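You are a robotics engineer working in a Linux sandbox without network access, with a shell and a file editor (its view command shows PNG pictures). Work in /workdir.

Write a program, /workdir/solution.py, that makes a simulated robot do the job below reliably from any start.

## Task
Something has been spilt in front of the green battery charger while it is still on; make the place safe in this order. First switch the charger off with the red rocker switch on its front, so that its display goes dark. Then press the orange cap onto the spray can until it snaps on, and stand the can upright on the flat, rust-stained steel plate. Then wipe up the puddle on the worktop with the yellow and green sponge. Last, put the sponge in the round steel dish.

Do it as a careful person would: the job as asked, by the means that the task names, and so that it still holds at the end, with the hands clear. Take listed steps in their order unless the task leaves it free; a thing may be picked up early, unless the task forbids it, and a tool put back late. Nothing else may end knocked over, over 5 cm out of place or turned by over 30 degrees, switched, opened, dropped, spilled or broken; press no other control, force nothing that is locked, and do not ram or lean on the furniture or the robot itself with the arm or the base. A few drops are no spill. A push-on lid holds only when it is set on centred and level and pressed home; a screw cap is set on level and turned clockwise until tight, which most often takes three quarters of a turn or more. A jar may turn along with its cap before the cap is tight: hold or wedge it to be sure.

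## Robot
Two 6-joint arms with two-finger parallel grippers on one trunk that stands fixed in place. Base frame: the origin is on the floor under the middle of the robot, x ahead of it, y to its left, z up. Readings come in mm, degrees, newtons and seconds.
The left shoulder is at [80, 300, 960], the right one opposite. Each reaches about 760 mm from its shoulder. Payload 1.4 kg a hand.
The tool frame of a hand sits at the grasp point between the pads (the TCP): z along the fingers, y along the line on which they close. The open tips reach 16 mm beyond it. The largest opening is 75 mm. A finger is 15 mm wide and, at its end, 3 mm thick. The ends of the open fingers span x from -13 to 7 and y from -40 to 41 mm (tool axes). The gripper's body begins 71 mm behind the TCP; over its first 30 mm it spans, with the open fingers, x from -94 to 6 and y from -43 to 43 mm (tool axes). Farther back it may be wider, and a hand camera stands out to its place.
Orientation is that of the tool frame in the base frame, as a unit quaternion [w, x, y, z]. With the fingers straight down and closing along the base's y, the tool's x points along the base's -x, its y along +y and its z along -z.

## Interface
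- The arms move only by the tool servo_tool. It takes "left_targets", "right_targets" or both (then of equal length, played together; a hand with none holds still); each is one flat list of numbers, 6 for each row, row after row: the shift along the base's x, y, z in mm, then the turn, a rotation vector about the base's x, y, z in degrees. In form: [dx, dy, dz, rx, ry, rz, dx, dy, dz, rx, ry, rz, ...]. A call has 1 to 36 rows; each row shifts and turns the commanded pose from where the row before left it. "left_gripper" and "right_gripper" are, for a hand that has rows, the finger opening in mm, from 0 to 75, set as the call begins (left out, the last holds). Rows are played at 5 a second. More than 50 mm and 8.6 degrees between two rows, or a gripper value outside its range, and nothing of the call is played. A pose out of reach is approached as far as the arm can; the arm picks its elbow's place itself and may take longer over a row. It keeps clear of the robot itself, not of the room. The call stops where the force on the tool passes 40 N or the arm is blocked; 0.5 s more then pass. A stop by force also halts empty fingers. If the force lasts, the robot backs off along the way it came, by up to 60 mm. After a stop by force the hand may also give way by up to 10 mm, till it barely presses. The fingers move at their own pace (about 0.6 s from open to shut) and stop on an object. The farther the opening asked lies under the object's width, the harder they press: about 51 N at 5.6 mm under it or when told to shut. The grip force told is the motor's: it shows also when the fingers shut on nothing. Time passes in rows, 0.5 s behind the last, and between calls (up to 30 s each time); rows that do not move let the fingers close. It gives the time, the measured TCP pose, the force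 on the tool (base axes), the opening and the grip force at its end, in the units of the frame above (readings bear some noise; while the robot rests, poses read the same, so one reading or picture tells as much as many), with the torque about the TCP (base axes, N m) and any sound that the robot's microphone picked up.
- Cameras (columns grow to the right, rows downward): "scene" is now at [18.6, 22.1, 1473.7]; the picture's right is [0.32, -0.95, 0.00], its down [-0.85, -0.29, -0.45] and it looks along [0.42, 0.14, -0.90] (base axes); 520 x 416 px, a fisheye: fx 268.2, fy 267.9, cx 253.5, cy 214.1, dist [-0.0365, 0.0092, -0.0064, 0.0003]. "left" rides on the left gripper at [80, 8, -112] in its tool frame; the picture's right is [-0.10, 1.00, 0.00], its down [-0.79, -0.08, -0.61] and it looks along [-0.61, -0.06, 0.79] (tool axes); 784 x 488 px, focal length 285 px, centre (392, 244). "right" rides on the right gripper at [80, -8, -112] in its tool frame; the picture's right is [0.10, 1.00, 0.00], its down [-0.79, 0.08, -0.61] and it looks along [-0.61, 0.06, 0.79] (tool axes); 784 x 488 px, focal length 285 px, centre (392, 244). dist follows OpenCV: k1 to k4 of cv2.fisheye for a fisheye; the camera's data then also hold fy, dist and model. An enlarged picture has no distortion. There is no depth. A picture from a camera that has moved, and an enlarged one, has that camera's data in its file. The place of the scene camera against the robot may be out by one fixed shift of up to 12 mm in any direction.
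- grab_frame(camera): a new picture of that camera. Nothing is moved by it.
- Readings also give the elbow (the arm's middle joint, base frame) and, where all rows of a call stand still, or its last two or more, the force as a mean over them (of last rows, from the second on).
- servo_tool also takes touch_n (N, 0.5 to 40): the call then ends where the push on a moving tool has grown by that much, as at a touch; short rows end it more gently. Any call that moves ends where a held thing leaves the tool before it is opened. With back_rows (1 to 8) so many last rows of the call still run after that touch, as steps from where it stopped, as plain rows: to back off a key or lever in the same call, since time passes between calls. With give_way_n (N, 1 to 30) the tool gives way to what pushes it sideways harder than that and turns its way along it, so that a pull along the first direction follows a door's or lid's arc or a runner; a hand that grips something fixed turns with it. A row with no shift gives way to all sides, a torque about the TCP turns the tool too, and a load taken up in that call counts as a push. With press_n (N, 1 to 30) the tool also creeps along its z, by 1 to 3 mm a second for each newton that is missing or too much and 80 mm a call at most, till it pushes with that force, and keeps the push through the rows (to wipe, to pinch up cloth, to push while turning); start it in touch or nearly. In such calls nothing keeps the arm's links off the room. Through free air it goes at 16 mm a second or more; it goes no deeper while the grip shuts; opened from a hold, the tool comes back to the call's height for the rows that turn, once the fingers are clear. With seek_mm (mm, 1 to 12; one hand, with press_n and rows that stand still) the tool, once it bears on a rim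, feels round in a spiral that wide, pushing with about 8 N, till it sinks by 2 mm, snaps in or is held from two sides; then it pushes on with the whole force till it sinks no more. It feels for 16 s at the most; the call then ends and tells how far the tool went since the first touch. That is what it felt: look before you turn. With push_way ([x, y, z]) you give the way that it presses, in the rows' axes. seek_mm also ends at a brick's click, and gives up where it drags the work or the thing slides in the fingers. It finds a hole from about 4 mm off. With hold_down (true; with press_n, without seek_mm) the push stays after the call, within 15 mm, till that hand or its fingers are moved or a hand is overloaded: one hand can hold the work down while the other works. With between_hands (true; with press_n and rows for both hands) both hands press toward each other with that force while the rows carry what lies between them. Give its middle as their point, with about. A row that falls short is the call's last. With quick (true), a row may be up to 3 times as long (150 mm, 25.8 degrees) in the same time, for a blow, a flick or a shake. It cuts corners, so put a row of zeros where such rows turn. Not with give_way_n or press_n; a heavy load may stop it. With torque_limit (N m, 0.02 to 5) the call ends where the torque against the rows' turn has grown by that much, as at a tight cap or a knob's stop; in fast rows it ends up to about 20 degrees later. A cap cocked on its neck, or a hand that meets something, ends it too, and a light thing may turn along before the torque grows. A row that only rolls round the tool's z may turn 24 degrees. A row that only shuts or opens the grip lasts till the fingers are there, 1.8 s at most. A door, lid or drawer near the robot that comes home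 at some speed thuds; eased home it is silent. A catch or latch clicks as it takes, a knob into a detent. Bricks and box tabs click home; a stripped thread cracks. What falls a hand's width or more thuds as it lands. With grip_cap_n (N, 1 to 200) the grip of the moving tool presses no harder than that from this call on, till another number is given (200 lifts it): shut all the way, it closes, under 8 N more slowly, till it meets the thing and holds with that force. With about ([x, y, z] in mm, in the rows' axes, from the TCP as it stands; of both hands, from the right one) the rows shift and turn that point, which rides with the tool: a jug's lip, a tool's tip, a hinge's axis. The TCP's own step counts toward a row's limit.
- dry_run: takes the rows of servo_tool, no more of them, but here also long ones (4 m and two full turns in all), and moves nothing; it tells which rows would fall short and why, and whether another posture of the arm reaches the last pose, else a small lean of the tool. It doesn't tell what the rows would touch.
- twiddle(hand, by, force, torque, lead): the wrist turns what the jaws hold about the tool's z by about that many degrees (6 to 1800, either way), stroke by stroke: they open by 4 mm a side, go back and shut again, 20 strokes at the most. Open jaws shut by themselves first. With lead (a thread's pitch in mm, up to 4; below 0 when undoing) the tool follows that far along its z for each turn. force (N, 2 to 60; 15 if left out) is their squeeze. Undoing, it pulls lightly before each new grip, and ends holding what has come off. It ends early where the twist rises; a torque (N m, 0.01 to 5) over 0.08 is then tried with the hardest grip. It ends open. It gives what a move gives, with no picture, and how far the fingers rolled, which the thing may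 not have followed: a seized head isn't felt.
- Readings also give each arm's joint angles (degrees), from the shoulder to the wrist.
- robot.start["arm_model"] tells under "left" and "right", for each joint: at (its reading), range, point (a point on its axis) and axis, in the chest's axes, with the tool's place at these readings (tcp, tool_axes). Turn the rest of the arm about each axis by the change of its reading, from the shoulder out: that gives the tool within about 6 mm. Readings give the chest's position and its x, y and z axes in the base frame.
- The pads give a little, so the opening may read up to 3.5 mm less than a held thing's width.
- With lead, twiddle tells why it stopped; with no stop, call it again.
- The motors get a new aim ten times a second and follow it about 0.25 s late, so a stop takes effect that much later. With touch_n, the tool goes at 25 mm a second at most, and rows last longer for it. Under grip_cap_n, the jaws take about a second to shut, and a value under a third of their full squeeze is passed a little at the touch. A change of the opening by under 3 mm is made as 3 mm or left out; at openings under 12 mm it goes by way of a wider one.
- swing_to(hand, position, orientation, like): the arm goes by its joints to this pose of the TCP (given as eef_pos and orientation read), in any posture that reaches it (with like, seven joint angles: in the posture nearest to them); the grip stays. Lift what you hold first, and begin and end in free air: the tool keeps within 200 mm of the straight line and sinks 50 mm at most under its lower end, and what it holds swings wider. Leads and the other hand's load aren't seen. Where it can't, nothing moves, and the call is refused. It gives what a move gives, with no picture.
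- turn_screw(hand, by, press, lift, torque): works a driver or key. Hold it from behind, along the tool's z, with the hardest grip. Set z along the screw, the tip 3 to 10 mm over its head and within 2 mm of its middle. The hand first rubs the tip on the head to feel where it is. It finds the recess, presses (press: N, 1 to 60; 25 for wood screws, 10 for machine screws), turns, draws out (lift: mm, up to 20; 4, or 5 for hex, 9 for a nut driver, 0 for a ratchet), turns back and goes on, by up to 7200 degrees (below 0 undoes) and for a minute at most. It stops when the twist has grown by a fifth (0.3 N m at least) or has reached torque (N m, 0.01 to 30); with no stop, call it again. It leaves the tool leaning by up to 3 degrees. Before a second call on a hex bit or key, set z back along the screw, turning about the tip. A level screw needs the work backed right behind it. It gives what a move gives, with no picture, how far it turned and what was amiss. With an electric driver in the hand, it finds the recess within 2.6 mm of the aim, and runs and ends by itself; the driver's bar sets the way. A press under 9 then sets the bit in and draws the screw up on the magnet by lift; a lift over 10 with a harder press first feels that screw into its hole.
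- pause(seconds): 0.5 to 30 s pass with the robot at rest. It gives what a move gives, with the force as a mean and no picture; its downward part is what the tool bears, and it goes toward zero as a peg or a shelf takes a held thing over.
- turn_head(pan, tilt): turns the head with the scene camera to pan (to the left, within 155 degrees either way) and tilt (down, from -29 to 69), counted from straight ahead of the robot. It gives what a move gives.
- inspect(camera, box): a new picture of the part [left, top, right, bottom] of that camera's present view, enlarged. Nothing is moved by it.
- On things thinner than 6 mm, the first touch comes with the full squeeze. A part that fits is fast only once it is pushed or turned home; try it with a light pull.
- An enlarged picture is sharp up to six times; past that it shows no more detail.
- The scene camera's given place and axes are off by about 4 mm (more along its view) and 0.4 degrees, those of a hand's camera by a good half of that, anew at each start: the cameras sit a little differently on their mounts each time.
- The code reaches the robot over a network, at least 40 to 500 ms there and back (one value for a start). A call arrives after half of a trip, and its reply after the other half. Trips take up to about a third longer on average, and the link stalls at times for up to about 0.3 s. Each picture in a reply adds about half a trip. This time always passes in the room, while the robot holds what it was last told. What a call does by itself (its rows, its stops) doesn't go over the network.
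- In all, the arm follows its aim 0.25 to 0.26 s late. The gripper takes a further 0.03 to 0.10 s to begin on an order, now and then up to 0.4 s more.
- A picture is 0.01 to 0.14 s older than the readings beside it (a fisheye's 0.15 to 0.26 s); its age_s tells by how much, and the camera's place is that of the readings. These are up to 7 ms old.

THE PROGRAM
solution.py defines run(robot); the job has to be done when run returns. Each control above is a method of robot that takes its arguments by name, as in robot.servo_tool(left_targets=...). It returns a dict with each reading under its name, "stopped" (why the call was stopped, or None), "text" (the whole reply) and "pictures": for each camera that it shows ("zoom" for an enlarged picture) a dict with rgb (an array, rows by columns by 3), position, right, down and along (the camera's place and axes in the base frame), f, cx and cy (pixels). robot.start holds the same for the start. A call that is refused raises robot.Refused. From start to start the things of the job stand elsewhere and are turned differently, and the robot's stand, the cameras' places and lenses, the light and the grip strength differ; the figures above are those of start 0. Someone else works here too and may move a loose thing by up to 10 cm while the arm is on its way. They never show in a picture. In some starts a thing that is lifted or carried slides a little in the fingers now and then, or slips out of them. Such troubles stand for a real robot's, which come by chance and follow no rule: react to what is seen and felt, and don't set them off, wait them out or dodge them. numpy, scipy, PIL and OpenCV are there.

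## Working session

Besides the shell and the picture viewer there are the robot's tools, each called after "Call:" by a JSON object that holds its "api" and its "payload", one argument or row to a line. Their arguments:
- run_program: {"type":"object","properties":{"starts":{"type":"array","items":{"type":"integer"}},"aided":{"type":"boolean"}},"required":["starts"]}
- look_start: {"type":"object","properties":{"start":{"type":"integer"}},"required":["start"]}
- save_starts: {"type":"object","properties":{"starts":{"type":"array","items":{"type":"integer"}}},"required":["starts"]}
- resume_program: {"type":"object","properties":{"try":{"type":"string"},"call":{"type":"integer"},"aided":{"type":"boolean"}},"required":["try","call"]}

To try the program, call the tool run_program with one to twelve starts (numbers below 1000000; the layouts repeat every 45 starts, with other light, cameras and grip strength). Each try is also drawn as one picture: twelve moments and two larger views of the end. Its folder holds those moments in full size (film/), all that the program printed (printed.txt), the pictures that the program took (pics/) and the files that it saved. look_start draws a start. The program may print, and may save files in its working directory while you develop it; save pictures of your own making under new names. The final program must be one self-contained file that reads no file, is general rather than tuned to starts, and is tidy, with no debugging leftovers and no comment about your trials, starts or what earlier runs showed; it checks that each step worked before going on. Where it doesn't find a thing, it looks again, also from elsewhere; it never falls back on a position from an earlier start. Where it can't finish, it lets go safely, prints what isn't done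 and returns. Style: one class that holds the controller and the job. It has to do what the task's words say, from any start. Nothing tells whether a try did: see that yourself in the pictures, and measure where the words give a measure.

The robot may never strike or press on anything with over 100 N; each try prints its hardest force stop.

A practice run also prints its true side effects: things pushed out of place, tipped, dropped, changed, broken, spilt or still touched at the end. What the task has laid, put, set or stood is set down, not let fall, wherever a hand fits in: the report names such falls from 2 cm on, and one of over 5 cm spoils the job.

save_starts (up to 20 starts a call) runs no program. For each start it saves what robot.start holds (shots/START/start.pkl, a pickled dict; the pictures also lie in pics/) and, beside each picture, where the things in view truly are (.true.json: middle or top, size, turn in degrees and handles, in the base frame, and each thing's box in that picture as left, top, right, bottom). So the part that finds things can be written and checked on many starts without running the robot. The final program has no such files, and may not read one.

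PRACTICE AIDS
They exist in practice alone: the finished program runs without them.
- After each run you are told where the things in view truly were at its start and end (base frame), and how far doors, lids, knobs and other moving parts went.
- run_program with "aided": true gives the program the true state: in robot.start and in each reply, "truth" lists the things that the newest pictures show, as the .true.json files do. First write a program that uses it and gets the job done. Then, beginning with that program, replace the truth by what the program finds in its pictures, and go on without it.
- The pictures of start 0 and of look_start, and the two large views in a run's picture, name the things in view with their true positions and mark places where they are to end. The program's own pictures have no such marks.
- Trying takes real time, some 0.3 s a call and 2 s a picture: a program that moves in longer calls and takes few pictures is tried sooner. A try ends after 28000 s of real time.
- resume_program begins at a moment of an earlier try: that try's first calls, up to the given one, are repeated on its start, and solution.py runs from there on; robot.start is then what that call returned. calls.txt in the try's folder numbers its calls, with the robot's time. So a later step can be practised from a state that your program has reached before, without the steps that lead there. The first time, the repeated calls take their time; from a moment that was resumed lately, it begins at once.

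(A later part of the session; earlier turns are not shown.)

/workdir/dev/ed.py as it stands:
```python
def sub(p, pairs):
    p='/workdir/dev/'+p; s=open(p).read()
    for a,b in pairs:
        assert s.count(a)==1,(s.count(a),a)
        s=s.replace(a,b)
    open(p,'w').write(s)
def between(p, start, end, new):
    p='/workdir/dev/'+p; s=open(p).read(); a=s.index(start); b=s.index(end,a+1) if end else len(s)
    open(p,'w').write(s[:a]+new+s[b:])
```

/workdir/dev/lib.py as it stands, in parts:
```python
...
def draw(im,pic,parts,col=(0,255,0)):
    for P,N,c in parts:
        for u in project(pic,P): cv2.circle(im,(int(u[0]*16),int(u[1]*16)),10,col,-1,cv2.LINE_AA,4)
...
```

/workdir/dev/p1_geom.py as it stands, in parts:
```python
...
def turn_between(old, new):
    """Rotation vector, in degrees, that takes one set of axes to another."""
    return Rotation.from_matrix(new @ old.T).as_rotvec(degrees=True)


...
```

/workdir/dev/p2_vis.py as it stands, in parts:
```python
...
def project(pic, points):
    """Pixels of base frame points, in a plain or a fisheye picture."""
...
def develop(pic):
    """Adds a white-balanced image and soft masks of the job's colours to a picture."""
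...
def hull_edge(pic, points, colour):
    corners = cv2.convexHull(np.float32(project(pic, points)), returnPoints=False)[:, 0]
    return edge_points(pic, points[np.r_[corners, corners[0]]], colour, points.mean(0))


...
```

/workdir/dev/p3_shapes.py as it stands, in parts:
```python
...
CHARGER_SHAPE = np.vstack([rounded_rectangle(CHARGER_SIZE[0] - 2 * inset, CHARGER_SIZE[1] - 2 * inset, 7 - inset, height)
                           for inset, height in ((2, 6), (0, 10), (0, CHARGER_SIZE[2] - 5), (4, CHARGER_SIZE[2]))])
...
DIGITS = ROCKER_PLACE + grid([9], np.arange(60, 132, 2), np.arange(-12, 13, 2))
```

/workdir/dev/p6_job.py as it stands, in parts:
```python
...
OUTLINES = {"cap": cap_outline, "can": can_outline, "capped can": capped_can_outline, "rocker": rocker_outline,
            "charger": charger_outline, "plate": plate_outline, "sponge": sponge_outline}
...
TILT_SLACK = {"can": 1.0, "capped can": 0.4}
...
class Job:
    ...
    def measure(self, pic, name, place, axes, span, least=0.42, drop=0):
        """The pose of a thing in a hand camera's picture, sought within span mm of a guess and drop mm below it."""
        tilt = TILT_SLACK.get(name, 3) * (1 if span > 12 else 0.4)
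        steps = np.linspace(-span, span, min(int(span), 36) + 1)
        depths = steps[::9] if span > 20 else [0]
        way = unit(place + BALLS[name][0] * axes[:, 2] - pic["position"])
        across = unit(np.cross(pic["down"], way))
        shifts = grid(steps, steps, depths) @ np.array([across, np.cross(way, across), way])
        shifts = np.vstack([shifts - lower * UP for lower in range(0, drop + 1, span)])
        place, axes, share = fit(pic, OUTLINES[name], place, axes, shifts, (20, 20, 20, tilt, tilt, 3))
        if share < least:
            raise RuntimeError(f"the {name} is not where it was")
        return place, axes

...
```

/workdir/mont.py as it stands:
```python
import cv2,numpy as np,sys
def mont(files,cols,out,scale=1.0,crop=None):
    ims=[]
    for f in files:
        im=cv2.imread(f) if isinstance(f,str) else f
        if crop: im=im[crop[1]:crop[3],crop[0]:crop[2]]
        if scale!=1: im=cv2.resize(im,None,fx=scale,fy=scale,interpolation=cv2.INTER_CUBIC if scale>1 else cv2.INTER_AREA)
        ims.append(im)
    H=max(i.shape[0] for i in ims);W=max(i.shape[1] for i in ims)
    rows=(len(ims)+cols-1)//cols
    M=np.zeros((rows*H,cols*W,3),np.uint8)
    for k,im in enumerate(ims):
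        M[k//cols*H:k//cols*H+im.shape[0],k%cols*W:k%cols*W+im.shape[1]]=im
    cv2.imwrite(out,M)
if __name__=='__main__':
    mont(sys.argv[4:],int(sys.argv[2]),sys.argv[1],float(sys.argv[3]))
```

View /workdir/v/m1.png

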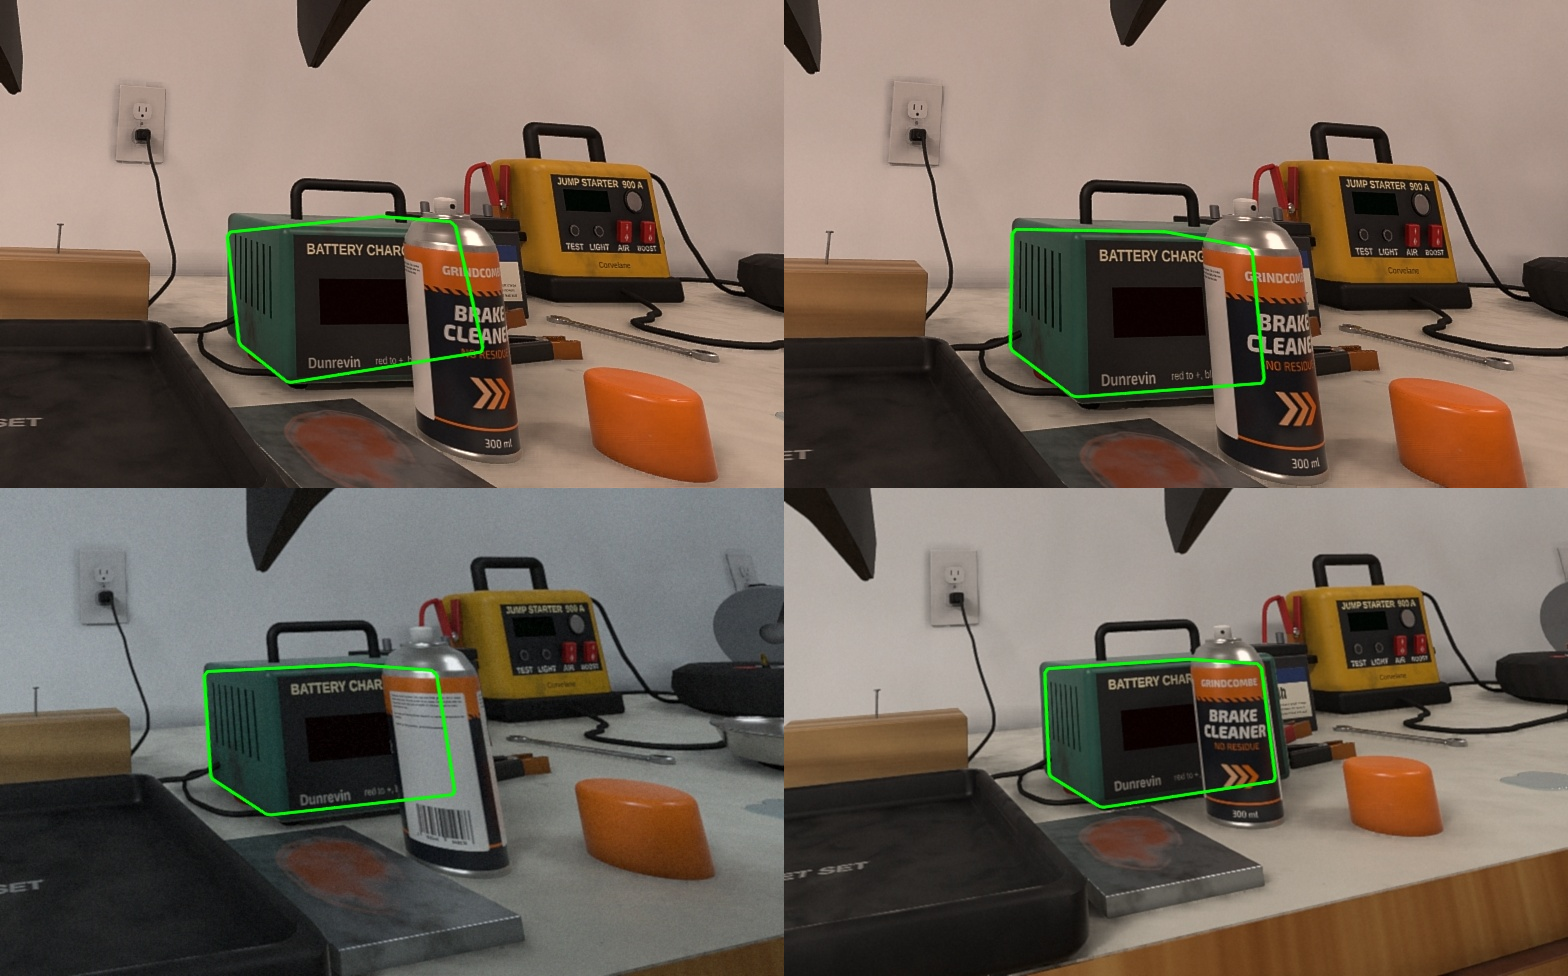

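```bash
cd /workdir; sed -n 5,66p runs/033_start37/log.txt | cut -c1-200; cat dev/lib.py
```

```text
SURVEY sc03 454.0 cap [543.6 148.4] -0; sponge [564.5 -166.5] 0; charger [741. 248.7] -1; can [580. 261.2] -0; plate [545.8 369.7] 5; dish [642. -346.] 0;
t16 press_rocker/grip n5 [0. 0. 0.] > [243.8 516.8 1110.4] op0 g35
t21 press_rocker/travel n17 [305.2 -372.5 -65.] > [547.4 152.4 1051.9] op0 g35 SETTLE x1 w9 miss [-0.2 -0.3 -2.5 0.2 0.2 0.1] bias [0. 0. 0.]
fit05_rocker press_rocker/sight d [8.8 -18.1 18.6] rot [1.7 1.5 -1.2] share 1.00 shift [ -8.8 18.1 -18.6] skew [0. 0. 0.]
t24 switch_off/press_rocker n7 [58.4 -0.1 -14.5] > [594. 167.6 1020.4] op0 g35
t26 switch_off/press_rocker n4 [-0.3 0.3 -4.9] > [593.1 167.1 1014.2] op0 g34 SETTLE x2 w4 miss [0.6 0.8 0.7 0.2 0.3 0.3] bias [-0.3 0.3 -4.9]
fit06_rocker press_rocker/sight d [0.8 3.6 -2.3] rot [1.4 0.1 -1.7] share 1.00 shift [ -9.5 14.5 -16.3] skew [0. 0. 0.]
t28 switch_off/press_rocker n6 [35.1 20.9 -36.2] > [628.1 184.4 981.1] op0 g35
t30 switch_off/press_rocker n4 [2.2 -0.1 1.8] > [629.8 183.7 980.6] op0 g34
t32 switch_off/press_rocker n4 [0.8 -0.1 2.] > [631.4 182.5 984.8] op0 g35
t33 switch_off/press_rocker n4 [-0.7 1.3 -1.6] > [631.4 183.8 986.9] op0 g35 SETTLE x4 w1.8 miss [-0.8 0.1 -3.9 -0.2 0.4 0.1] bias [ 1.3 1.4 -6.3]
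t39 press_rocker/press n27 [13.6 -0.3 -3.1] > [640.6 182.7 965.3] op0 g35 click
t40 switch_off/press_rocker n1 [-25.3 -1.7 6.4] > [623.6 186.8 974.3] op0 g35
t42 switch_off/press_rocker n4 [-60.6 -25.2 50.6] > [564.3 156.1 1024.] op0 g35
t47 display_glow/travel n18 [-269.7 413.2 62.2] > [290.8 572. 1090.2] op0 g35
t48 display_glow/travel n2 [-0.7 -1.8 8.8] > [291. 569.1 1099.1] op0 g34 SETTLE x2 w9 miss [-1.  0.9 0.9 0.1 -0.  0.2] bias [ 0.6 -0.4 2.5]
t50 display_glow/grip n5 [0. 0. 0.] > [291. 569.3 1099.5] op75 g0
fit07_charger display_glow/display_glow d [60.4 -7.1 -87.1] rot [1.3 3.8 -1.6] share 0.18
TROUBLE switch_off RuntimeError('the charger is not where it was')
STEP regroup
t53 regroup/grip n5 [0. 0. 0.] > [291. 569.5 1099.5] op75 g0
t56 park/travel n10 [-51.2 -52.7 13.2] > [240.6 517.7 1113.] op75 g0 SETTLE x1 w9 miss [-0.6 2.3 -3. -0.1 0.9 -0. ] bias [ 0.6 -0.4 2.5]
t58 regroup/grip n5 [0. 0. 0.] > [239.7 -521.4 1109.1] op75 g0
STEP switch_off
SURVEY sc10 454.0 cap [543.6 148.4] -0; sponge [564.1 -166.7] 0; charger [741.1 248.7] -1; can [579.9 261.2] -0; plate [545.7 369.7] 5; dish [642. -346.] 0;
t66 press_rocker/grip n5 [0. 0. 0.] > [250. 503. 1129.7] op0 g35
t70 press_rocker/travel n17 [294.3 -357.5 -87.1] > [537.8 146.6 1048.] op0 g36 SETTLE x1 w9 miss [ 3.3 3. -4.7 0.6 0.7 0.1] bias [ 0.6 -0.4 2.5]
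fit12_rocker press_rocker/sight d [19.5 -16.8 10.7] rot [1.6 0.3 -1.7] share 0.84 shift [-19.5 16.8 -10.7] skew [0. 0. 0.]
t73 switch_off/press_rocker n8 [70.5 3. -18.8] > [590. 165.5 1020.7] op0 g35
t75 switch_off/press_rocker n4 [0.3 0.7 -6.7] > [590.8 164.9 1012.8] op0 g35 SETTLE x2 w4 miss [-0.4 1.4 0.5 -0. -0.2 0.1] bias [ 0.9 0.3 -4.1]
fit13_rocker press_rocker/sight d [-2.8 3.3 -2.1] rot [1.2 0.1 -2.7] share 0.88 shift [-16.7 13.5 -8.6] skew [0. 0. 0.]
t78 switch_off/press_rocker n6 [34.3 21.5 -31.9] > [626.8 185.3 981.5] op0 g35
t79 switch_off/press_rocker n4 [2.8 -2.1 3.8] > [627.8 184. 978.2] op0 g35
t81 switch_off/press_rocker n5 [1.9 -0.7 6.8] > [626.5 183.8 984.7] op0 g35
t83 switch_off/press_rocker n4 [3.1 -0.6 0.9] > [627.7 183.8 980.] op0 g35 SETTLE x4 w1.8 miss [ 2.2 -0.7 5.7 -0.3 -0.7 -0.2] bias [10.6 -3.6 12.6]
t89 press_rocker/press n27 [13.3 -0.1 -4.] > [632.1 181.2 970.5] op0 g35
t90 switch_off/press_rocker n1 [-22.4 -1. 16.2] > [626.8 181.4 983.5] op0 g34
t92 switch_off/press_rocker n8 [-26.1 -17.5 22.9] > [599.2 161.7 1028.6] op0 g35
t94 switch_off/press_rocker n5 [-7.9 4.1 -13.9] > [593. 165.2 1014.8] op0 g35 SETTLE x2 w4 miss [-2.6 1.1 -1.5 0.2 0.4 0.1] bias [ 2.6 0.5 -1.2]
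fit14_rocker press_rocker/sight d [-0.3 -0.3 0.4] rot [1.3 0.1 -3.3] share 0.90 shift [-16.4 13.8 -9. ] skew [0. 0. 0.]
t97 switch_off/press_rocker n6 [37.1 17.8 -28.4] > [627.4 183.8 982.3] op0 g35
t98 switch_off/press_rocker n4 [2.5 -0.6 4.] > [627. 184.4 983.6] op0 g35
t100 switch_off/press_rocker n4 [2.9 -1.2 2.8] > [627.8 183.5 981.2] op0 g35
t102 switch_off/press_rocker n4 [2.1 0.1 5.1] > [627.9 184.4 981.3] op0 g35 SETTLE x4 w1.8 miss [ 2.3 -1.3 5.4 -1. -1.5 -0. ] bias [12.2 -2.9 15.4]
t108 press_rocker/press n27 [12.8 -0.5 -5.6] > [632.4 182.3 970.4] op0 g35
t109 switch_off/press_rocker n1 [-21.6 -2.4 18.3] > [626.6 179.9 986.5] op0 g34
t112 switch_off/press_rocker n8 [-26.6 -16.8 20.9] > [602.6 162.4 1034.6] op0 g35
t114 switch_off/press_rocker n5 [-11. 3.4 -19.3] > [591.7 164.7 1012.1] op0 g35 SETTLE x2 w4 miss [-1.3 1.5 1.2 0.2 0.4 0.1] bias [ 1.2 0.6 -3.7]
fit15_rocker press_rocker/sight d [-0.7 -0.1 0.2] rot [1.3 0.1 -3.2] share 0.91 shift [-15.7 13.9 -9.2] skew [0. 0. 0.]
t116 switch_off/press_rocker n6 [36.3 18.1 -30.2] > [627.6 182.1 982.3] op0 g35
t118 switch_off/press_rocker n4 [1.9 0.9 2.5] > [628.3 184.5 981.5] op0 g35
t119 switch_off/press_rocker n4 [1.2 -1.1 3.3] > [627.5 184.7 984.3] op0 g35
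t121 switch_off/press_rocker n4 [2. -1.4 0.7] > [628.9 184.4 979.9] op0 g35 SETTLE x4 w1.8 miss [ 0.8 -1.3 5.2 -0.4 -0.8 -0. ] bias [ 7.1 -2.4 7.3]
t127 press_rocker/press n27 [13.7 -0.3 -3.2] > [633.3 182.2 970.3] op0 g35
t128 switch_off/press_rocker n1 [-24.1 -2.5 13.8] > [626.3 181. 985.8] op0 g34
t130 switch_off/press_rocker n3 [-64.9 -27.3 44.3] > [564.4 149.9 1034.4] op0 g34
t135 display_glow/travel n18 [-264.5 415.5 67.2] > [294.6 567.8 1105.4] op0 g34 SETTLE x1 w9 miss [-4.6 2.2 -5.4 0.6 1.7 0. ] bias [ 7.1 -2.4 7.3]
t137 display_glow/grip n5 [0. 0. 0.] > [295.6 569.2 1106.] op75 g0
fit16_charger display_glow/display_glow d [75. -5.7 -86.2] rot [8. -0.5 2.8] share 0.39
GLOW 0.0
t142 park/travel n11 [-51.2 -52.7 13.1] > [246.1 517.7 1117.6] op75 g0
t143 park/travel n2 [-7.7 2.9 -12.9] > [239.9 518.8 1110.4] op75 g0 SETTLE x2 w9 miss [ 0.1 1.2 -0.4 0.3 0.3 0. ] bias [ 1.7 -0.4 0.5]
import sys,json,pickle,glob,os
sys.path.insert(0,'/workdir')
from mont import mont
for f in ('p0_head','p1_geom','p2_vis','p3_shapes','p4_arm','p5_find'): exec(open(f'/workdir/dev/{f}.py').read())
np.set_printoptions(precision=1,suppress=True,linewidth=170)
def truth(i): return {t['name']:t for t in json.load(open(f'/workdir/shots/{i%45}/pics/000_scene.true.json'))['things']}
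def foot(T,n): return np.r_[T[n]['centre'][:2],910.0]
def sponge_yaw(t):
    c=np.array(t['corners'])[:,:2]; e=[c[1]-c[0],c[2]-c[1]]; e.sort(key=np.linalg.norm); return heading(e[1])
def draw(im,pic,parts,col=(0,255,0)):
    for P,N,c in parts:
        for u in project(pic,P): cv2.circle(im,(int(u[0]*16),int(u[1]*16)),10,col,-1,cv2.LINE_AA,4)
def tiltv(ax): return turn_between(np.eye(3),swing(UP,ax[:,2]))[:2]
```

```bash
cd /workdir; for d in runs/033_start* runs/032_start*; do echo $d $(grep -B1 -m1 "press_rocker/press" $d/log.txt | sed -e 's/.*> //' -e 's/op0 g[0-9]*//' | tr '\n' ' ' | cut -c1-170); done
```

```text
runs/033_start31 [640.2 169.8 980.] SETTLE x1 w1.8 miss [ 0.7 -0.8 0.8 -0.4 -0.3 -0.1] bias [ 4.6 -0.1 1.5] [650.8 168.8 963.] click
runs/033_start35 [670. 211.4 982.1] SETTLE x2 w1.8 miss [-0.5 1.1 -0.4 -0.2 0.1 0.5] bias [ 3.3 -0.6 -1.9] [680.9 210.7 962.8] click
runs/033_start36 [584.7 167.6 983.6] SETTLE x2 w1.8 miss [-0.3 1.2 0.1 0.3 0. 0.1] bias [ 2.9 0. -0.9] [595.4 166.8 974.] click
runs/033_start37 [631.4 183.8 986.9] SETTLE x4 w1.8 miss [-0.8 0.1 -3.9 -0.2 0.4 0.1] bias [ 1.3 1.4 -6.3] [640.6 182.7 965.3] click
runs/033_start38 [643.8 182.3 980.5] SETTLE x2 w1.8 miss [ 0.2 0.4 1.4 0.2 -0.1 -0. ] bias [ 2.4 -0.2 -2.5] [652.4 179.9 962.3] click
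runs/033_start42 [692.7 175.2 984.2] SETTLE x1 w1.8 miss [ 0.4 0.7 -0.9 -0.1 0. -0. ] bias [ 4.1 0.7 -0.9] [706.2 176.8 965.7] click
runs/033_start44 [691.7 166.6 979.9] SETTLE x2 w1.8 miss [-0.5 -0.4 0.2 0.1 -0.1 -0.3] bias [ 4.1 -0.1 -2.4] [706.5 166.6 963.7] click
runs/033_start45 [628.8 166.5 981.1] SETTLE x3 w1.8 miss [-0.1 -0.7 1.4 0. 0.3 -0.2] bias [ 1.9 1.5 -4.8] [638.2 167.9 967.9] click
runs/033_start46 [640.5 172. 981.] SETTLE x1 w1.8 miss [ 1.2 -0.3 -0.8 -0. 0.2 0.2] bias [4.8 0.7 1. ] [654.6 171.4 966.9] click
runs/033_start47 [703.6 186.6 978.2] SETTLE x1 w1.8 miss [ 1. 0.3 -0. -0.2 -0.5 -0.3] bias [ 2.4 -0.5 -2.8] [714.2 186.9 958.6] click
runs/033_start53 [636.9 166.6 983.] SETTLE x4 w1.8 miss [-0.8 0.1 0.1 -0. 0.2 -0.1] bias [ 2.2 0.2 -3.2] [647.2 165.6 964.1] click
runs/033_start56 [641.9 128.3 982.2] SETTLE x2 w1.8 miss [ 0. 0.5 0.9 0. -0.2 -0.1] bias [ 0.6 -0.3 -3.6] [652.8 126.7 967.3] click
runs/032_start24 [650.1 170.6 980.5] SETTLE x1 w1.8 miss [ 0.3 -0.6 0.5 -0. -0.3 0.2] bias [ 1.1 -0.7 -3.5] [662. 168.8 965.2] click
runs/032_start26 [591.6 170.4 981.6] SETTLE x3 w1.8 miss [ 0.5 0.4 1.5 -0.1 -0.2 0.2] bias [ 3.1 -0.2 -5. ] [602.6 170.8 970.9] click
runs/032_start29 [659.1 180.3 981.1] SETTLE x2 w1.8 miss [ 0.3 0.4 0.4 0. -0.1 -0. ] bias [ 2.5 1.1 -3.5] [670.2 177.6 962.7] click
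runs/032_start31 [641.2 168.4 980.5] SETTLE x2 w1.8 miss [-0.3 0.7 0.2 -0.1 -0. 0. ] bias [ 5.9 -0.4 3.5] [651. 166.8 961.7] click
runs/032_start33 [614.8 183.6 978.8] SETTLE x2 w1.8 miss [ 1.7 0.5 0.2 -0.2 -0.2 0.1] bias [ 1.3 0.1 -5. ] [628.5 182.6 964.1] click
runs/032_start34 [650.1 174.1 981.6] SETTLE x2 w1.8 miss [ 1.6 -0.4 -0.1 -0.3 0.2 -0.3] bias [4. 0.5 1.2] [662.6 175.4 967.6] click
runs/032_start35 [670.6 213.2 980.6] SETTLE x4 w1.8 miss [-1. -0.5 0.9 0.2 0.4 0.1] bias [ 3.4 0.1 -1.9] [681.2 213.2 961.9] click
runs/032_start40 [688.5 224.4 982.5] SETTLE x1 w1.8 miss [-1.4 0.1 -0.6 -0.2 -0.1 0.1] bias [ 3. 0.7 -1.9] [697.7 224.4 964.6] click
runs/032_start43 [698.2 181.4 978.5] SETTLE x3 w1.8 miss [-0. 0.9 0.9 0.4 0.2 0.2] bias [ 4.9 -0.6 -2.4] [712.8 177.2 959.6] click
runs/032_start51 [648.4 116.4 979.4] SETTLE x4 w1.8 miss [-1. 0.4 0.1 -0.1 0.1 -0.4] bias [ 3.3 1.3 -2.4] [658.9 116.2 962.1] click
runs/032_start56 [641.5 127.9 982.6] SETTLE x2 w1.8 miss [ 0.4 0.9 0.6 -0. -0.5 -0. ] bias [ 1.1 -0.3 -2.2] [651.9 126.1 967.9] click
runs/032_start63 [604.3 120. 980.1] SETTLE x1 w1.8 miss [ 1.5 -0.6 -0.4 -0. -0.3 0. ] bias [ 3.1 -1.1 -1.8] [617.1 117.3 959.8] click
```

```bash
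cd /workdir; python3 mont.py v/m1.png 2 0.9 runs/033_start37/fit05_rocker.jpg runs/033_start37/fit06_rocker.jpg runs/033_start37/fit12_rocker.jpg runs/033_start37/fit13_rocker.jpg; cat runs/033_start37/calls.txt | sed -n 1,45p | cut -c1-150
```

```text
1 1.4 s swing_to
2 4.1 s servo_tool
3 5.6 s swing_to
4 8.3 s servo_tool
5 9.8 s turn_head
6 10.0 s grab_frame
7 10.4 s inspect
8 11.5 s inspect
9 12.5 s inspect
10 13.3 s inspect
11 16.0 s servo_tool
12 20.8 s servo_tool
13 21.2 s grab_frame
14 21.7 s inspect
15 24.2 s servo_tool
16 25.8 s servo_tool
17 26.1 s inspect
18 28.4 s servo_tool
19 30.0 s servo_tool
20 31.6 s servo_tool
21 33.2 s servo_tool
22 39.4 s servo_tool
23 40.4 s servo_tool
24 42.0 s servo_tool
25 47.1 s servo_tool
26 48.3 s servo_tool
27 50.5 s servo_tool
28 50.8 s inspect
29 53.1 s servo_tool
30 56.4 s servo_tool
31 58.2 s servo_tool
32 59.5 s turn_head
33 59.7 s grab_frame
34 60.1 s inspect
35 61.1 s inspect
36 62.2 s inspect
37 63.0 s inspect
38 65.7 s servo_tool
39 70.5 s servo_tool
40 70.8 s inspect
41 73.4 s servo_tool
42 75.0 s servo_tool
43 75.3 s inspect
44 77.6 s servo_tool
45 79.3 s servo_tool
```

View /workdir/v/m1.png

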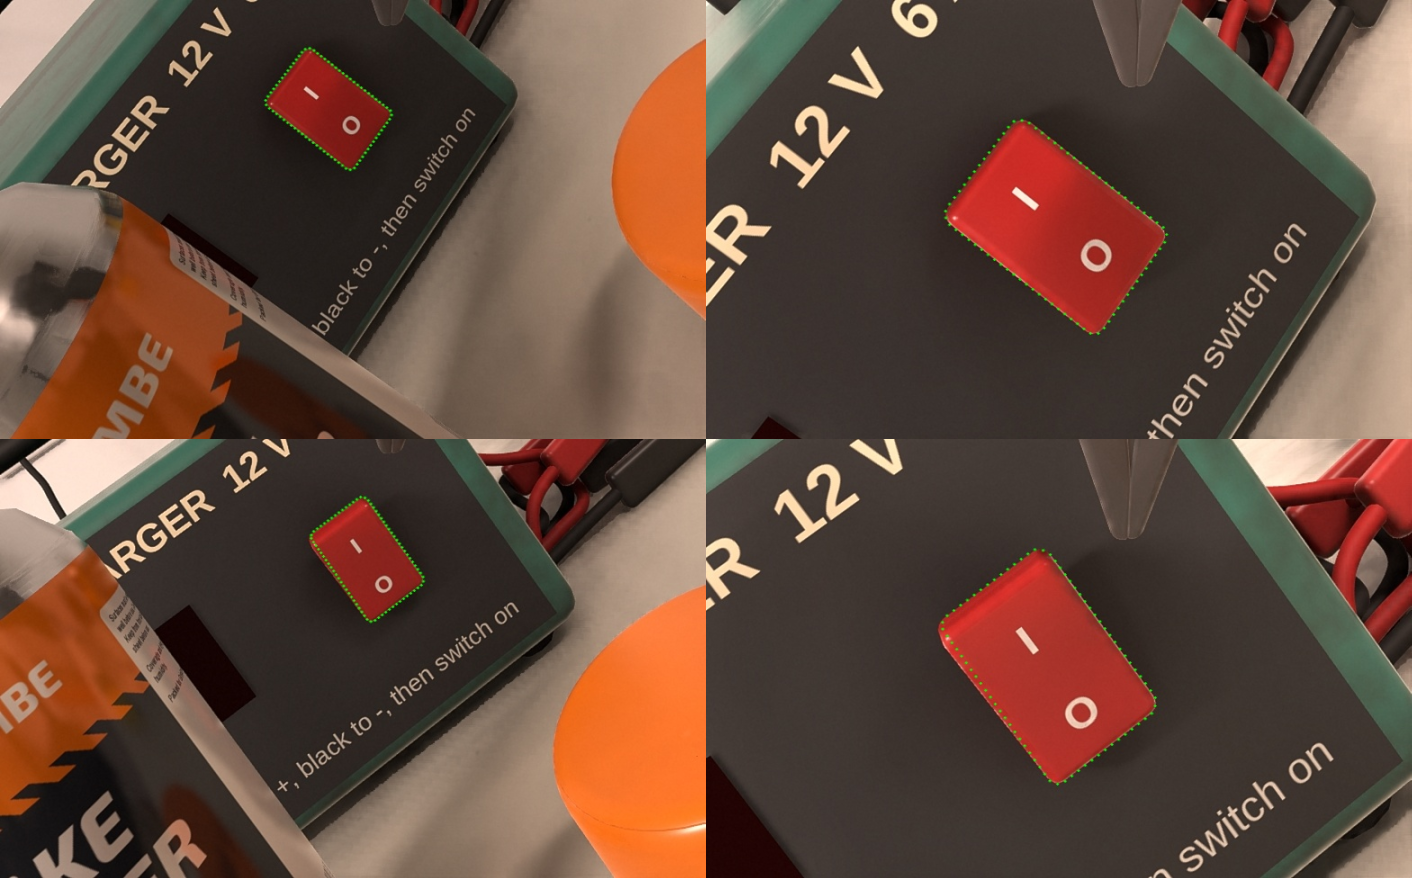

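```bash
cd /workdir; cat > dev/an31.py <<'EOF'
exec(open('dev/lib.py').read()); exec(open('dev/p6_job.py').read())
class J(Job):
    def __init__(s): pass
_fit=fit
def fit(*a):
    global last
    last=_fit(*a); return last
def side(pic, place, axes):
    return [hull_edge(pic, place + CHARGER_SHAPE[CHARGER_SHAPE[:,1]>100] @ axes.T, "teal")]
OUTLINES['charger']=side
TILT_SLACK['charger']=float(os.environ.get('TS',3))
ims=[]
for f in sorted(glob.glob('runs/0[23]*/fit*_charger.pkl')):
    pic,name,place,axes,a,k=pickle.load(open(f,'rb')); pic=develop(pic)
    if a[0]!=100: continue
    try: J().measure(pic,name,place,axes,*a,**k)
    except RuntimeError: pass
    p,ax,sh=last
    im=pic['rgb'][...,::-1].copy(); draw(im,pic,side(pic,p,ax))
    for u in project(pic,p+DIGITS[::3]@ax.T): cv2.circle(im,tuple(np.int32(u)),0,(255,255,0),-1)
    print(f[5:16],(p-place).round(0),turn_between(axes,ax).round(0),round(sh,2))
    c=np.int32(project(pic,p+[-75,60,70])); im=cv2.copyMakeBorder(im,400,400,400,400,0)
    ims.append(im[c[1]+400-105:c[1]+400+105,c[0]+400-130:c[0]+400+130][::-1,::-1])
mont(ims[-48:],6,'v/m1.png',1)
EOF
python3 dev/an31.py | awk '{print $NF}' | sort -n | tr '\n' ' '
```

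```text
0.36 0.58 0.63 0.63 0.63 0.65 0.65 0.65 0.65 0.66 0.66 0.68 0.68 0.68 0.68 0.69 0.69 0.69 0.69 0.69 0.7 0.71 0.72 0.72 0.73 0.73 0.74 0.75 0.77 0.77 0.77 0.77 0.77 0.79 0.79 0.79 0.79 0.8 0.81 0.81 0.82 0.82 0.83 0.87 0.87 0.88 0.88 0.88 0.88 0.89 0.89 0.89 0.9 0.9 0.9 0.9 0.9 0.9 0.9 0.9 0.9 0.91 0.91 0.91 0.91 0.91 0.92 
```

View /workdir/v/m1.png

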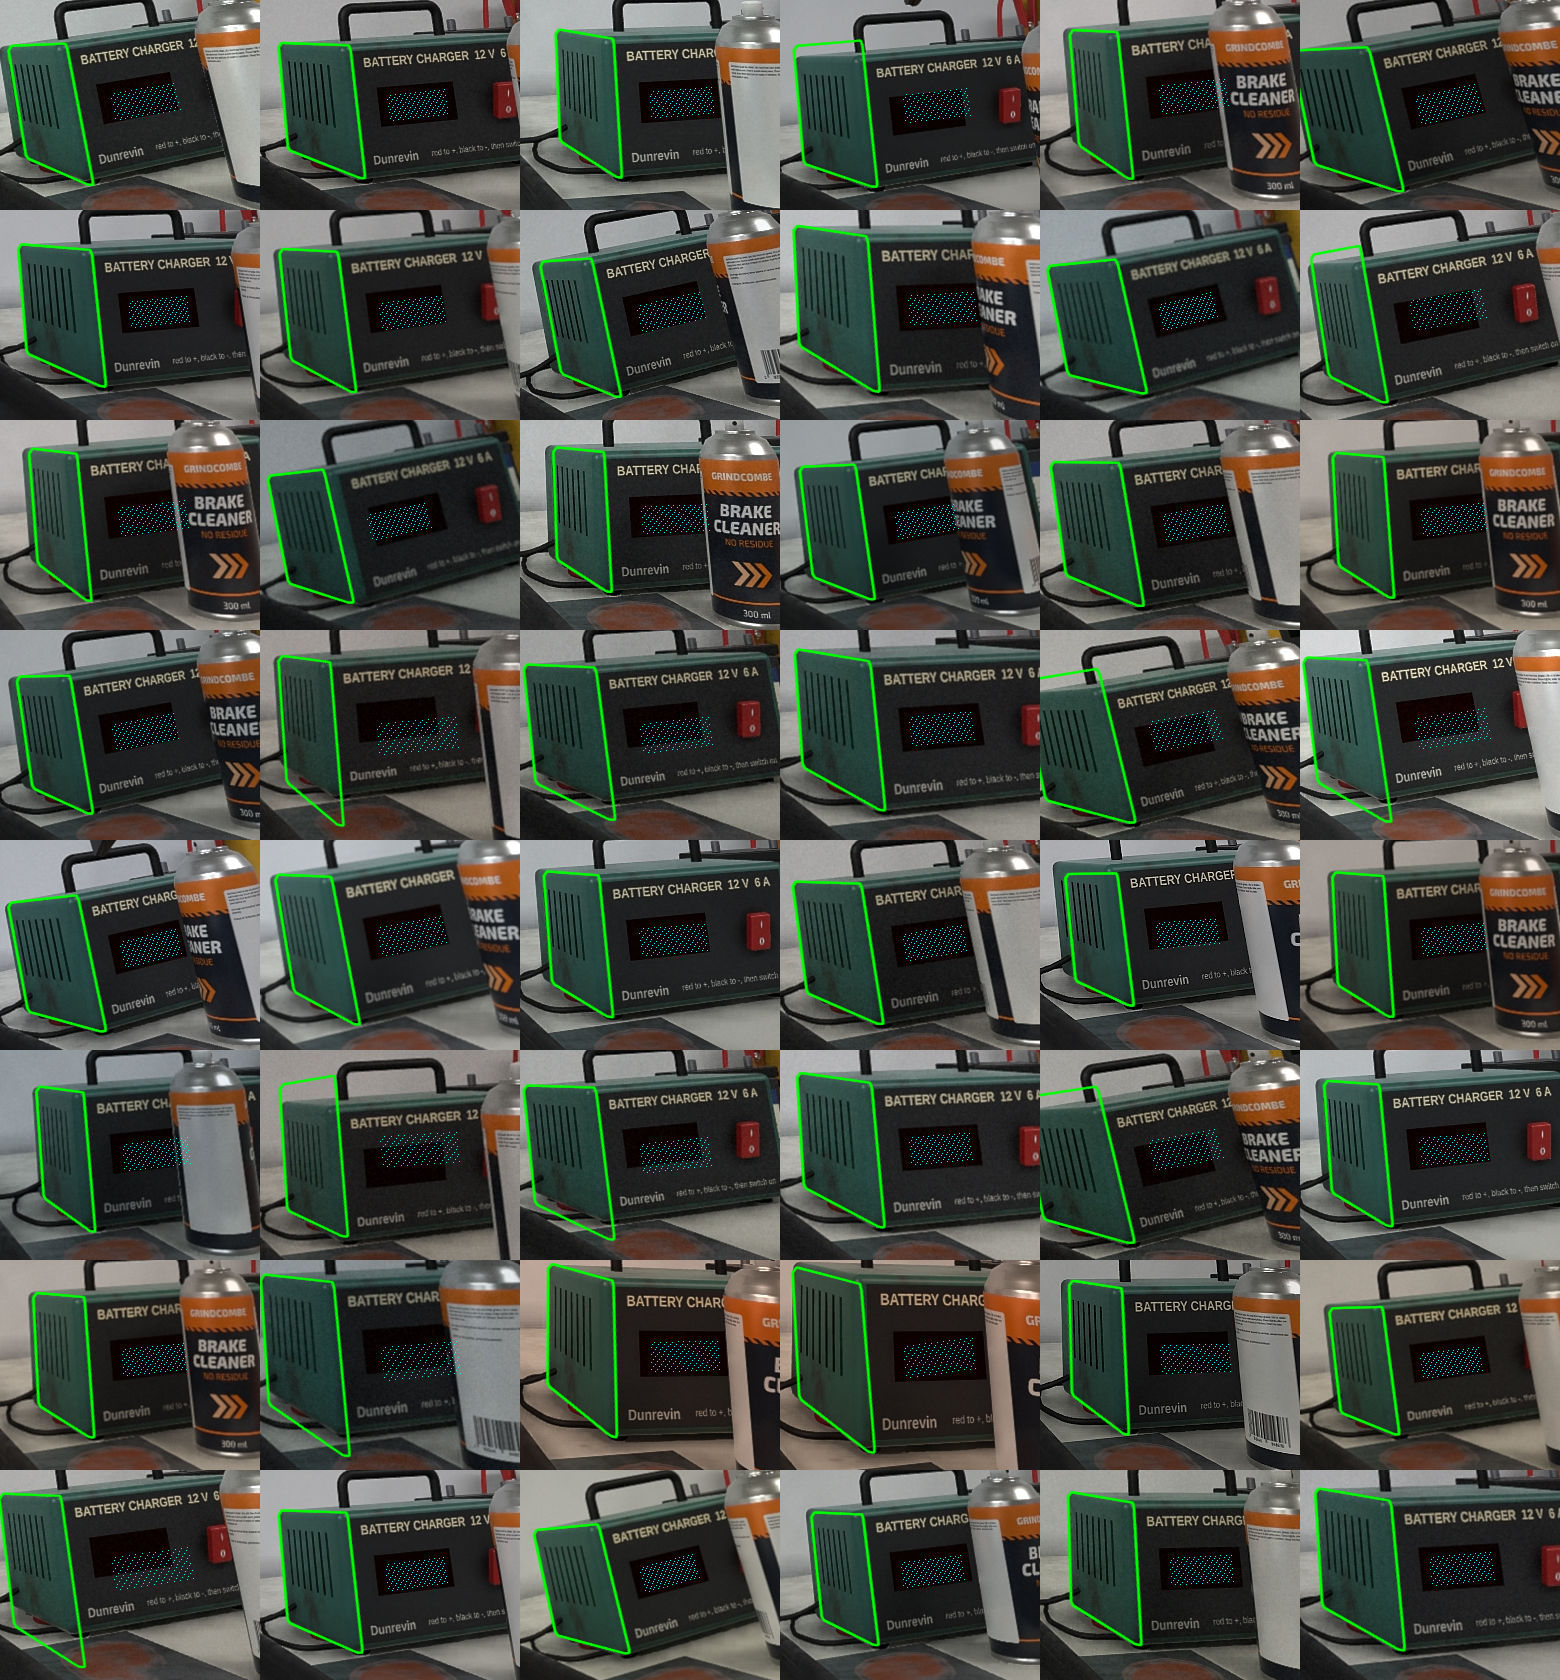

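```bash
cd /workdir; python3 - <<'EOF'
exec(open('dev/ed.py').read())
sub('p6_job.py',[("depths = steps[::9] if span > 20 else [0]","depths = np.linspace(-36, 36, 5) if span == 36 else [0]")])
EOF
python3 dev/an31.py | awk '{print $NF}' | sort -n | tr '\n' ' '
```

```text
0.36 0.55 0.58 0.65 0.65 0.65 0.67 0.67 0.67 0.67 0.68 0.68 0.69 0.69 0.69 0.7 0.7 0.71 0.71 0.71 0.71 0.71 0.72 0.73 0.74 0.75 0.77 0.77 0.77 0.77 0.79 0.79 0.79 0.8 0.81 0.81 0.81 0.81 0.81 0.82 0.82 0.87 0.87 0.88 0.88 0.88 0.88 0.88 0.88 0.89 0.89 0.89 0.89 0.89 0.9 0.9 0.9 0.9 0.9 0.91 0.91 0.91 0.91 0.91 0.92 0.92 0.92 
```

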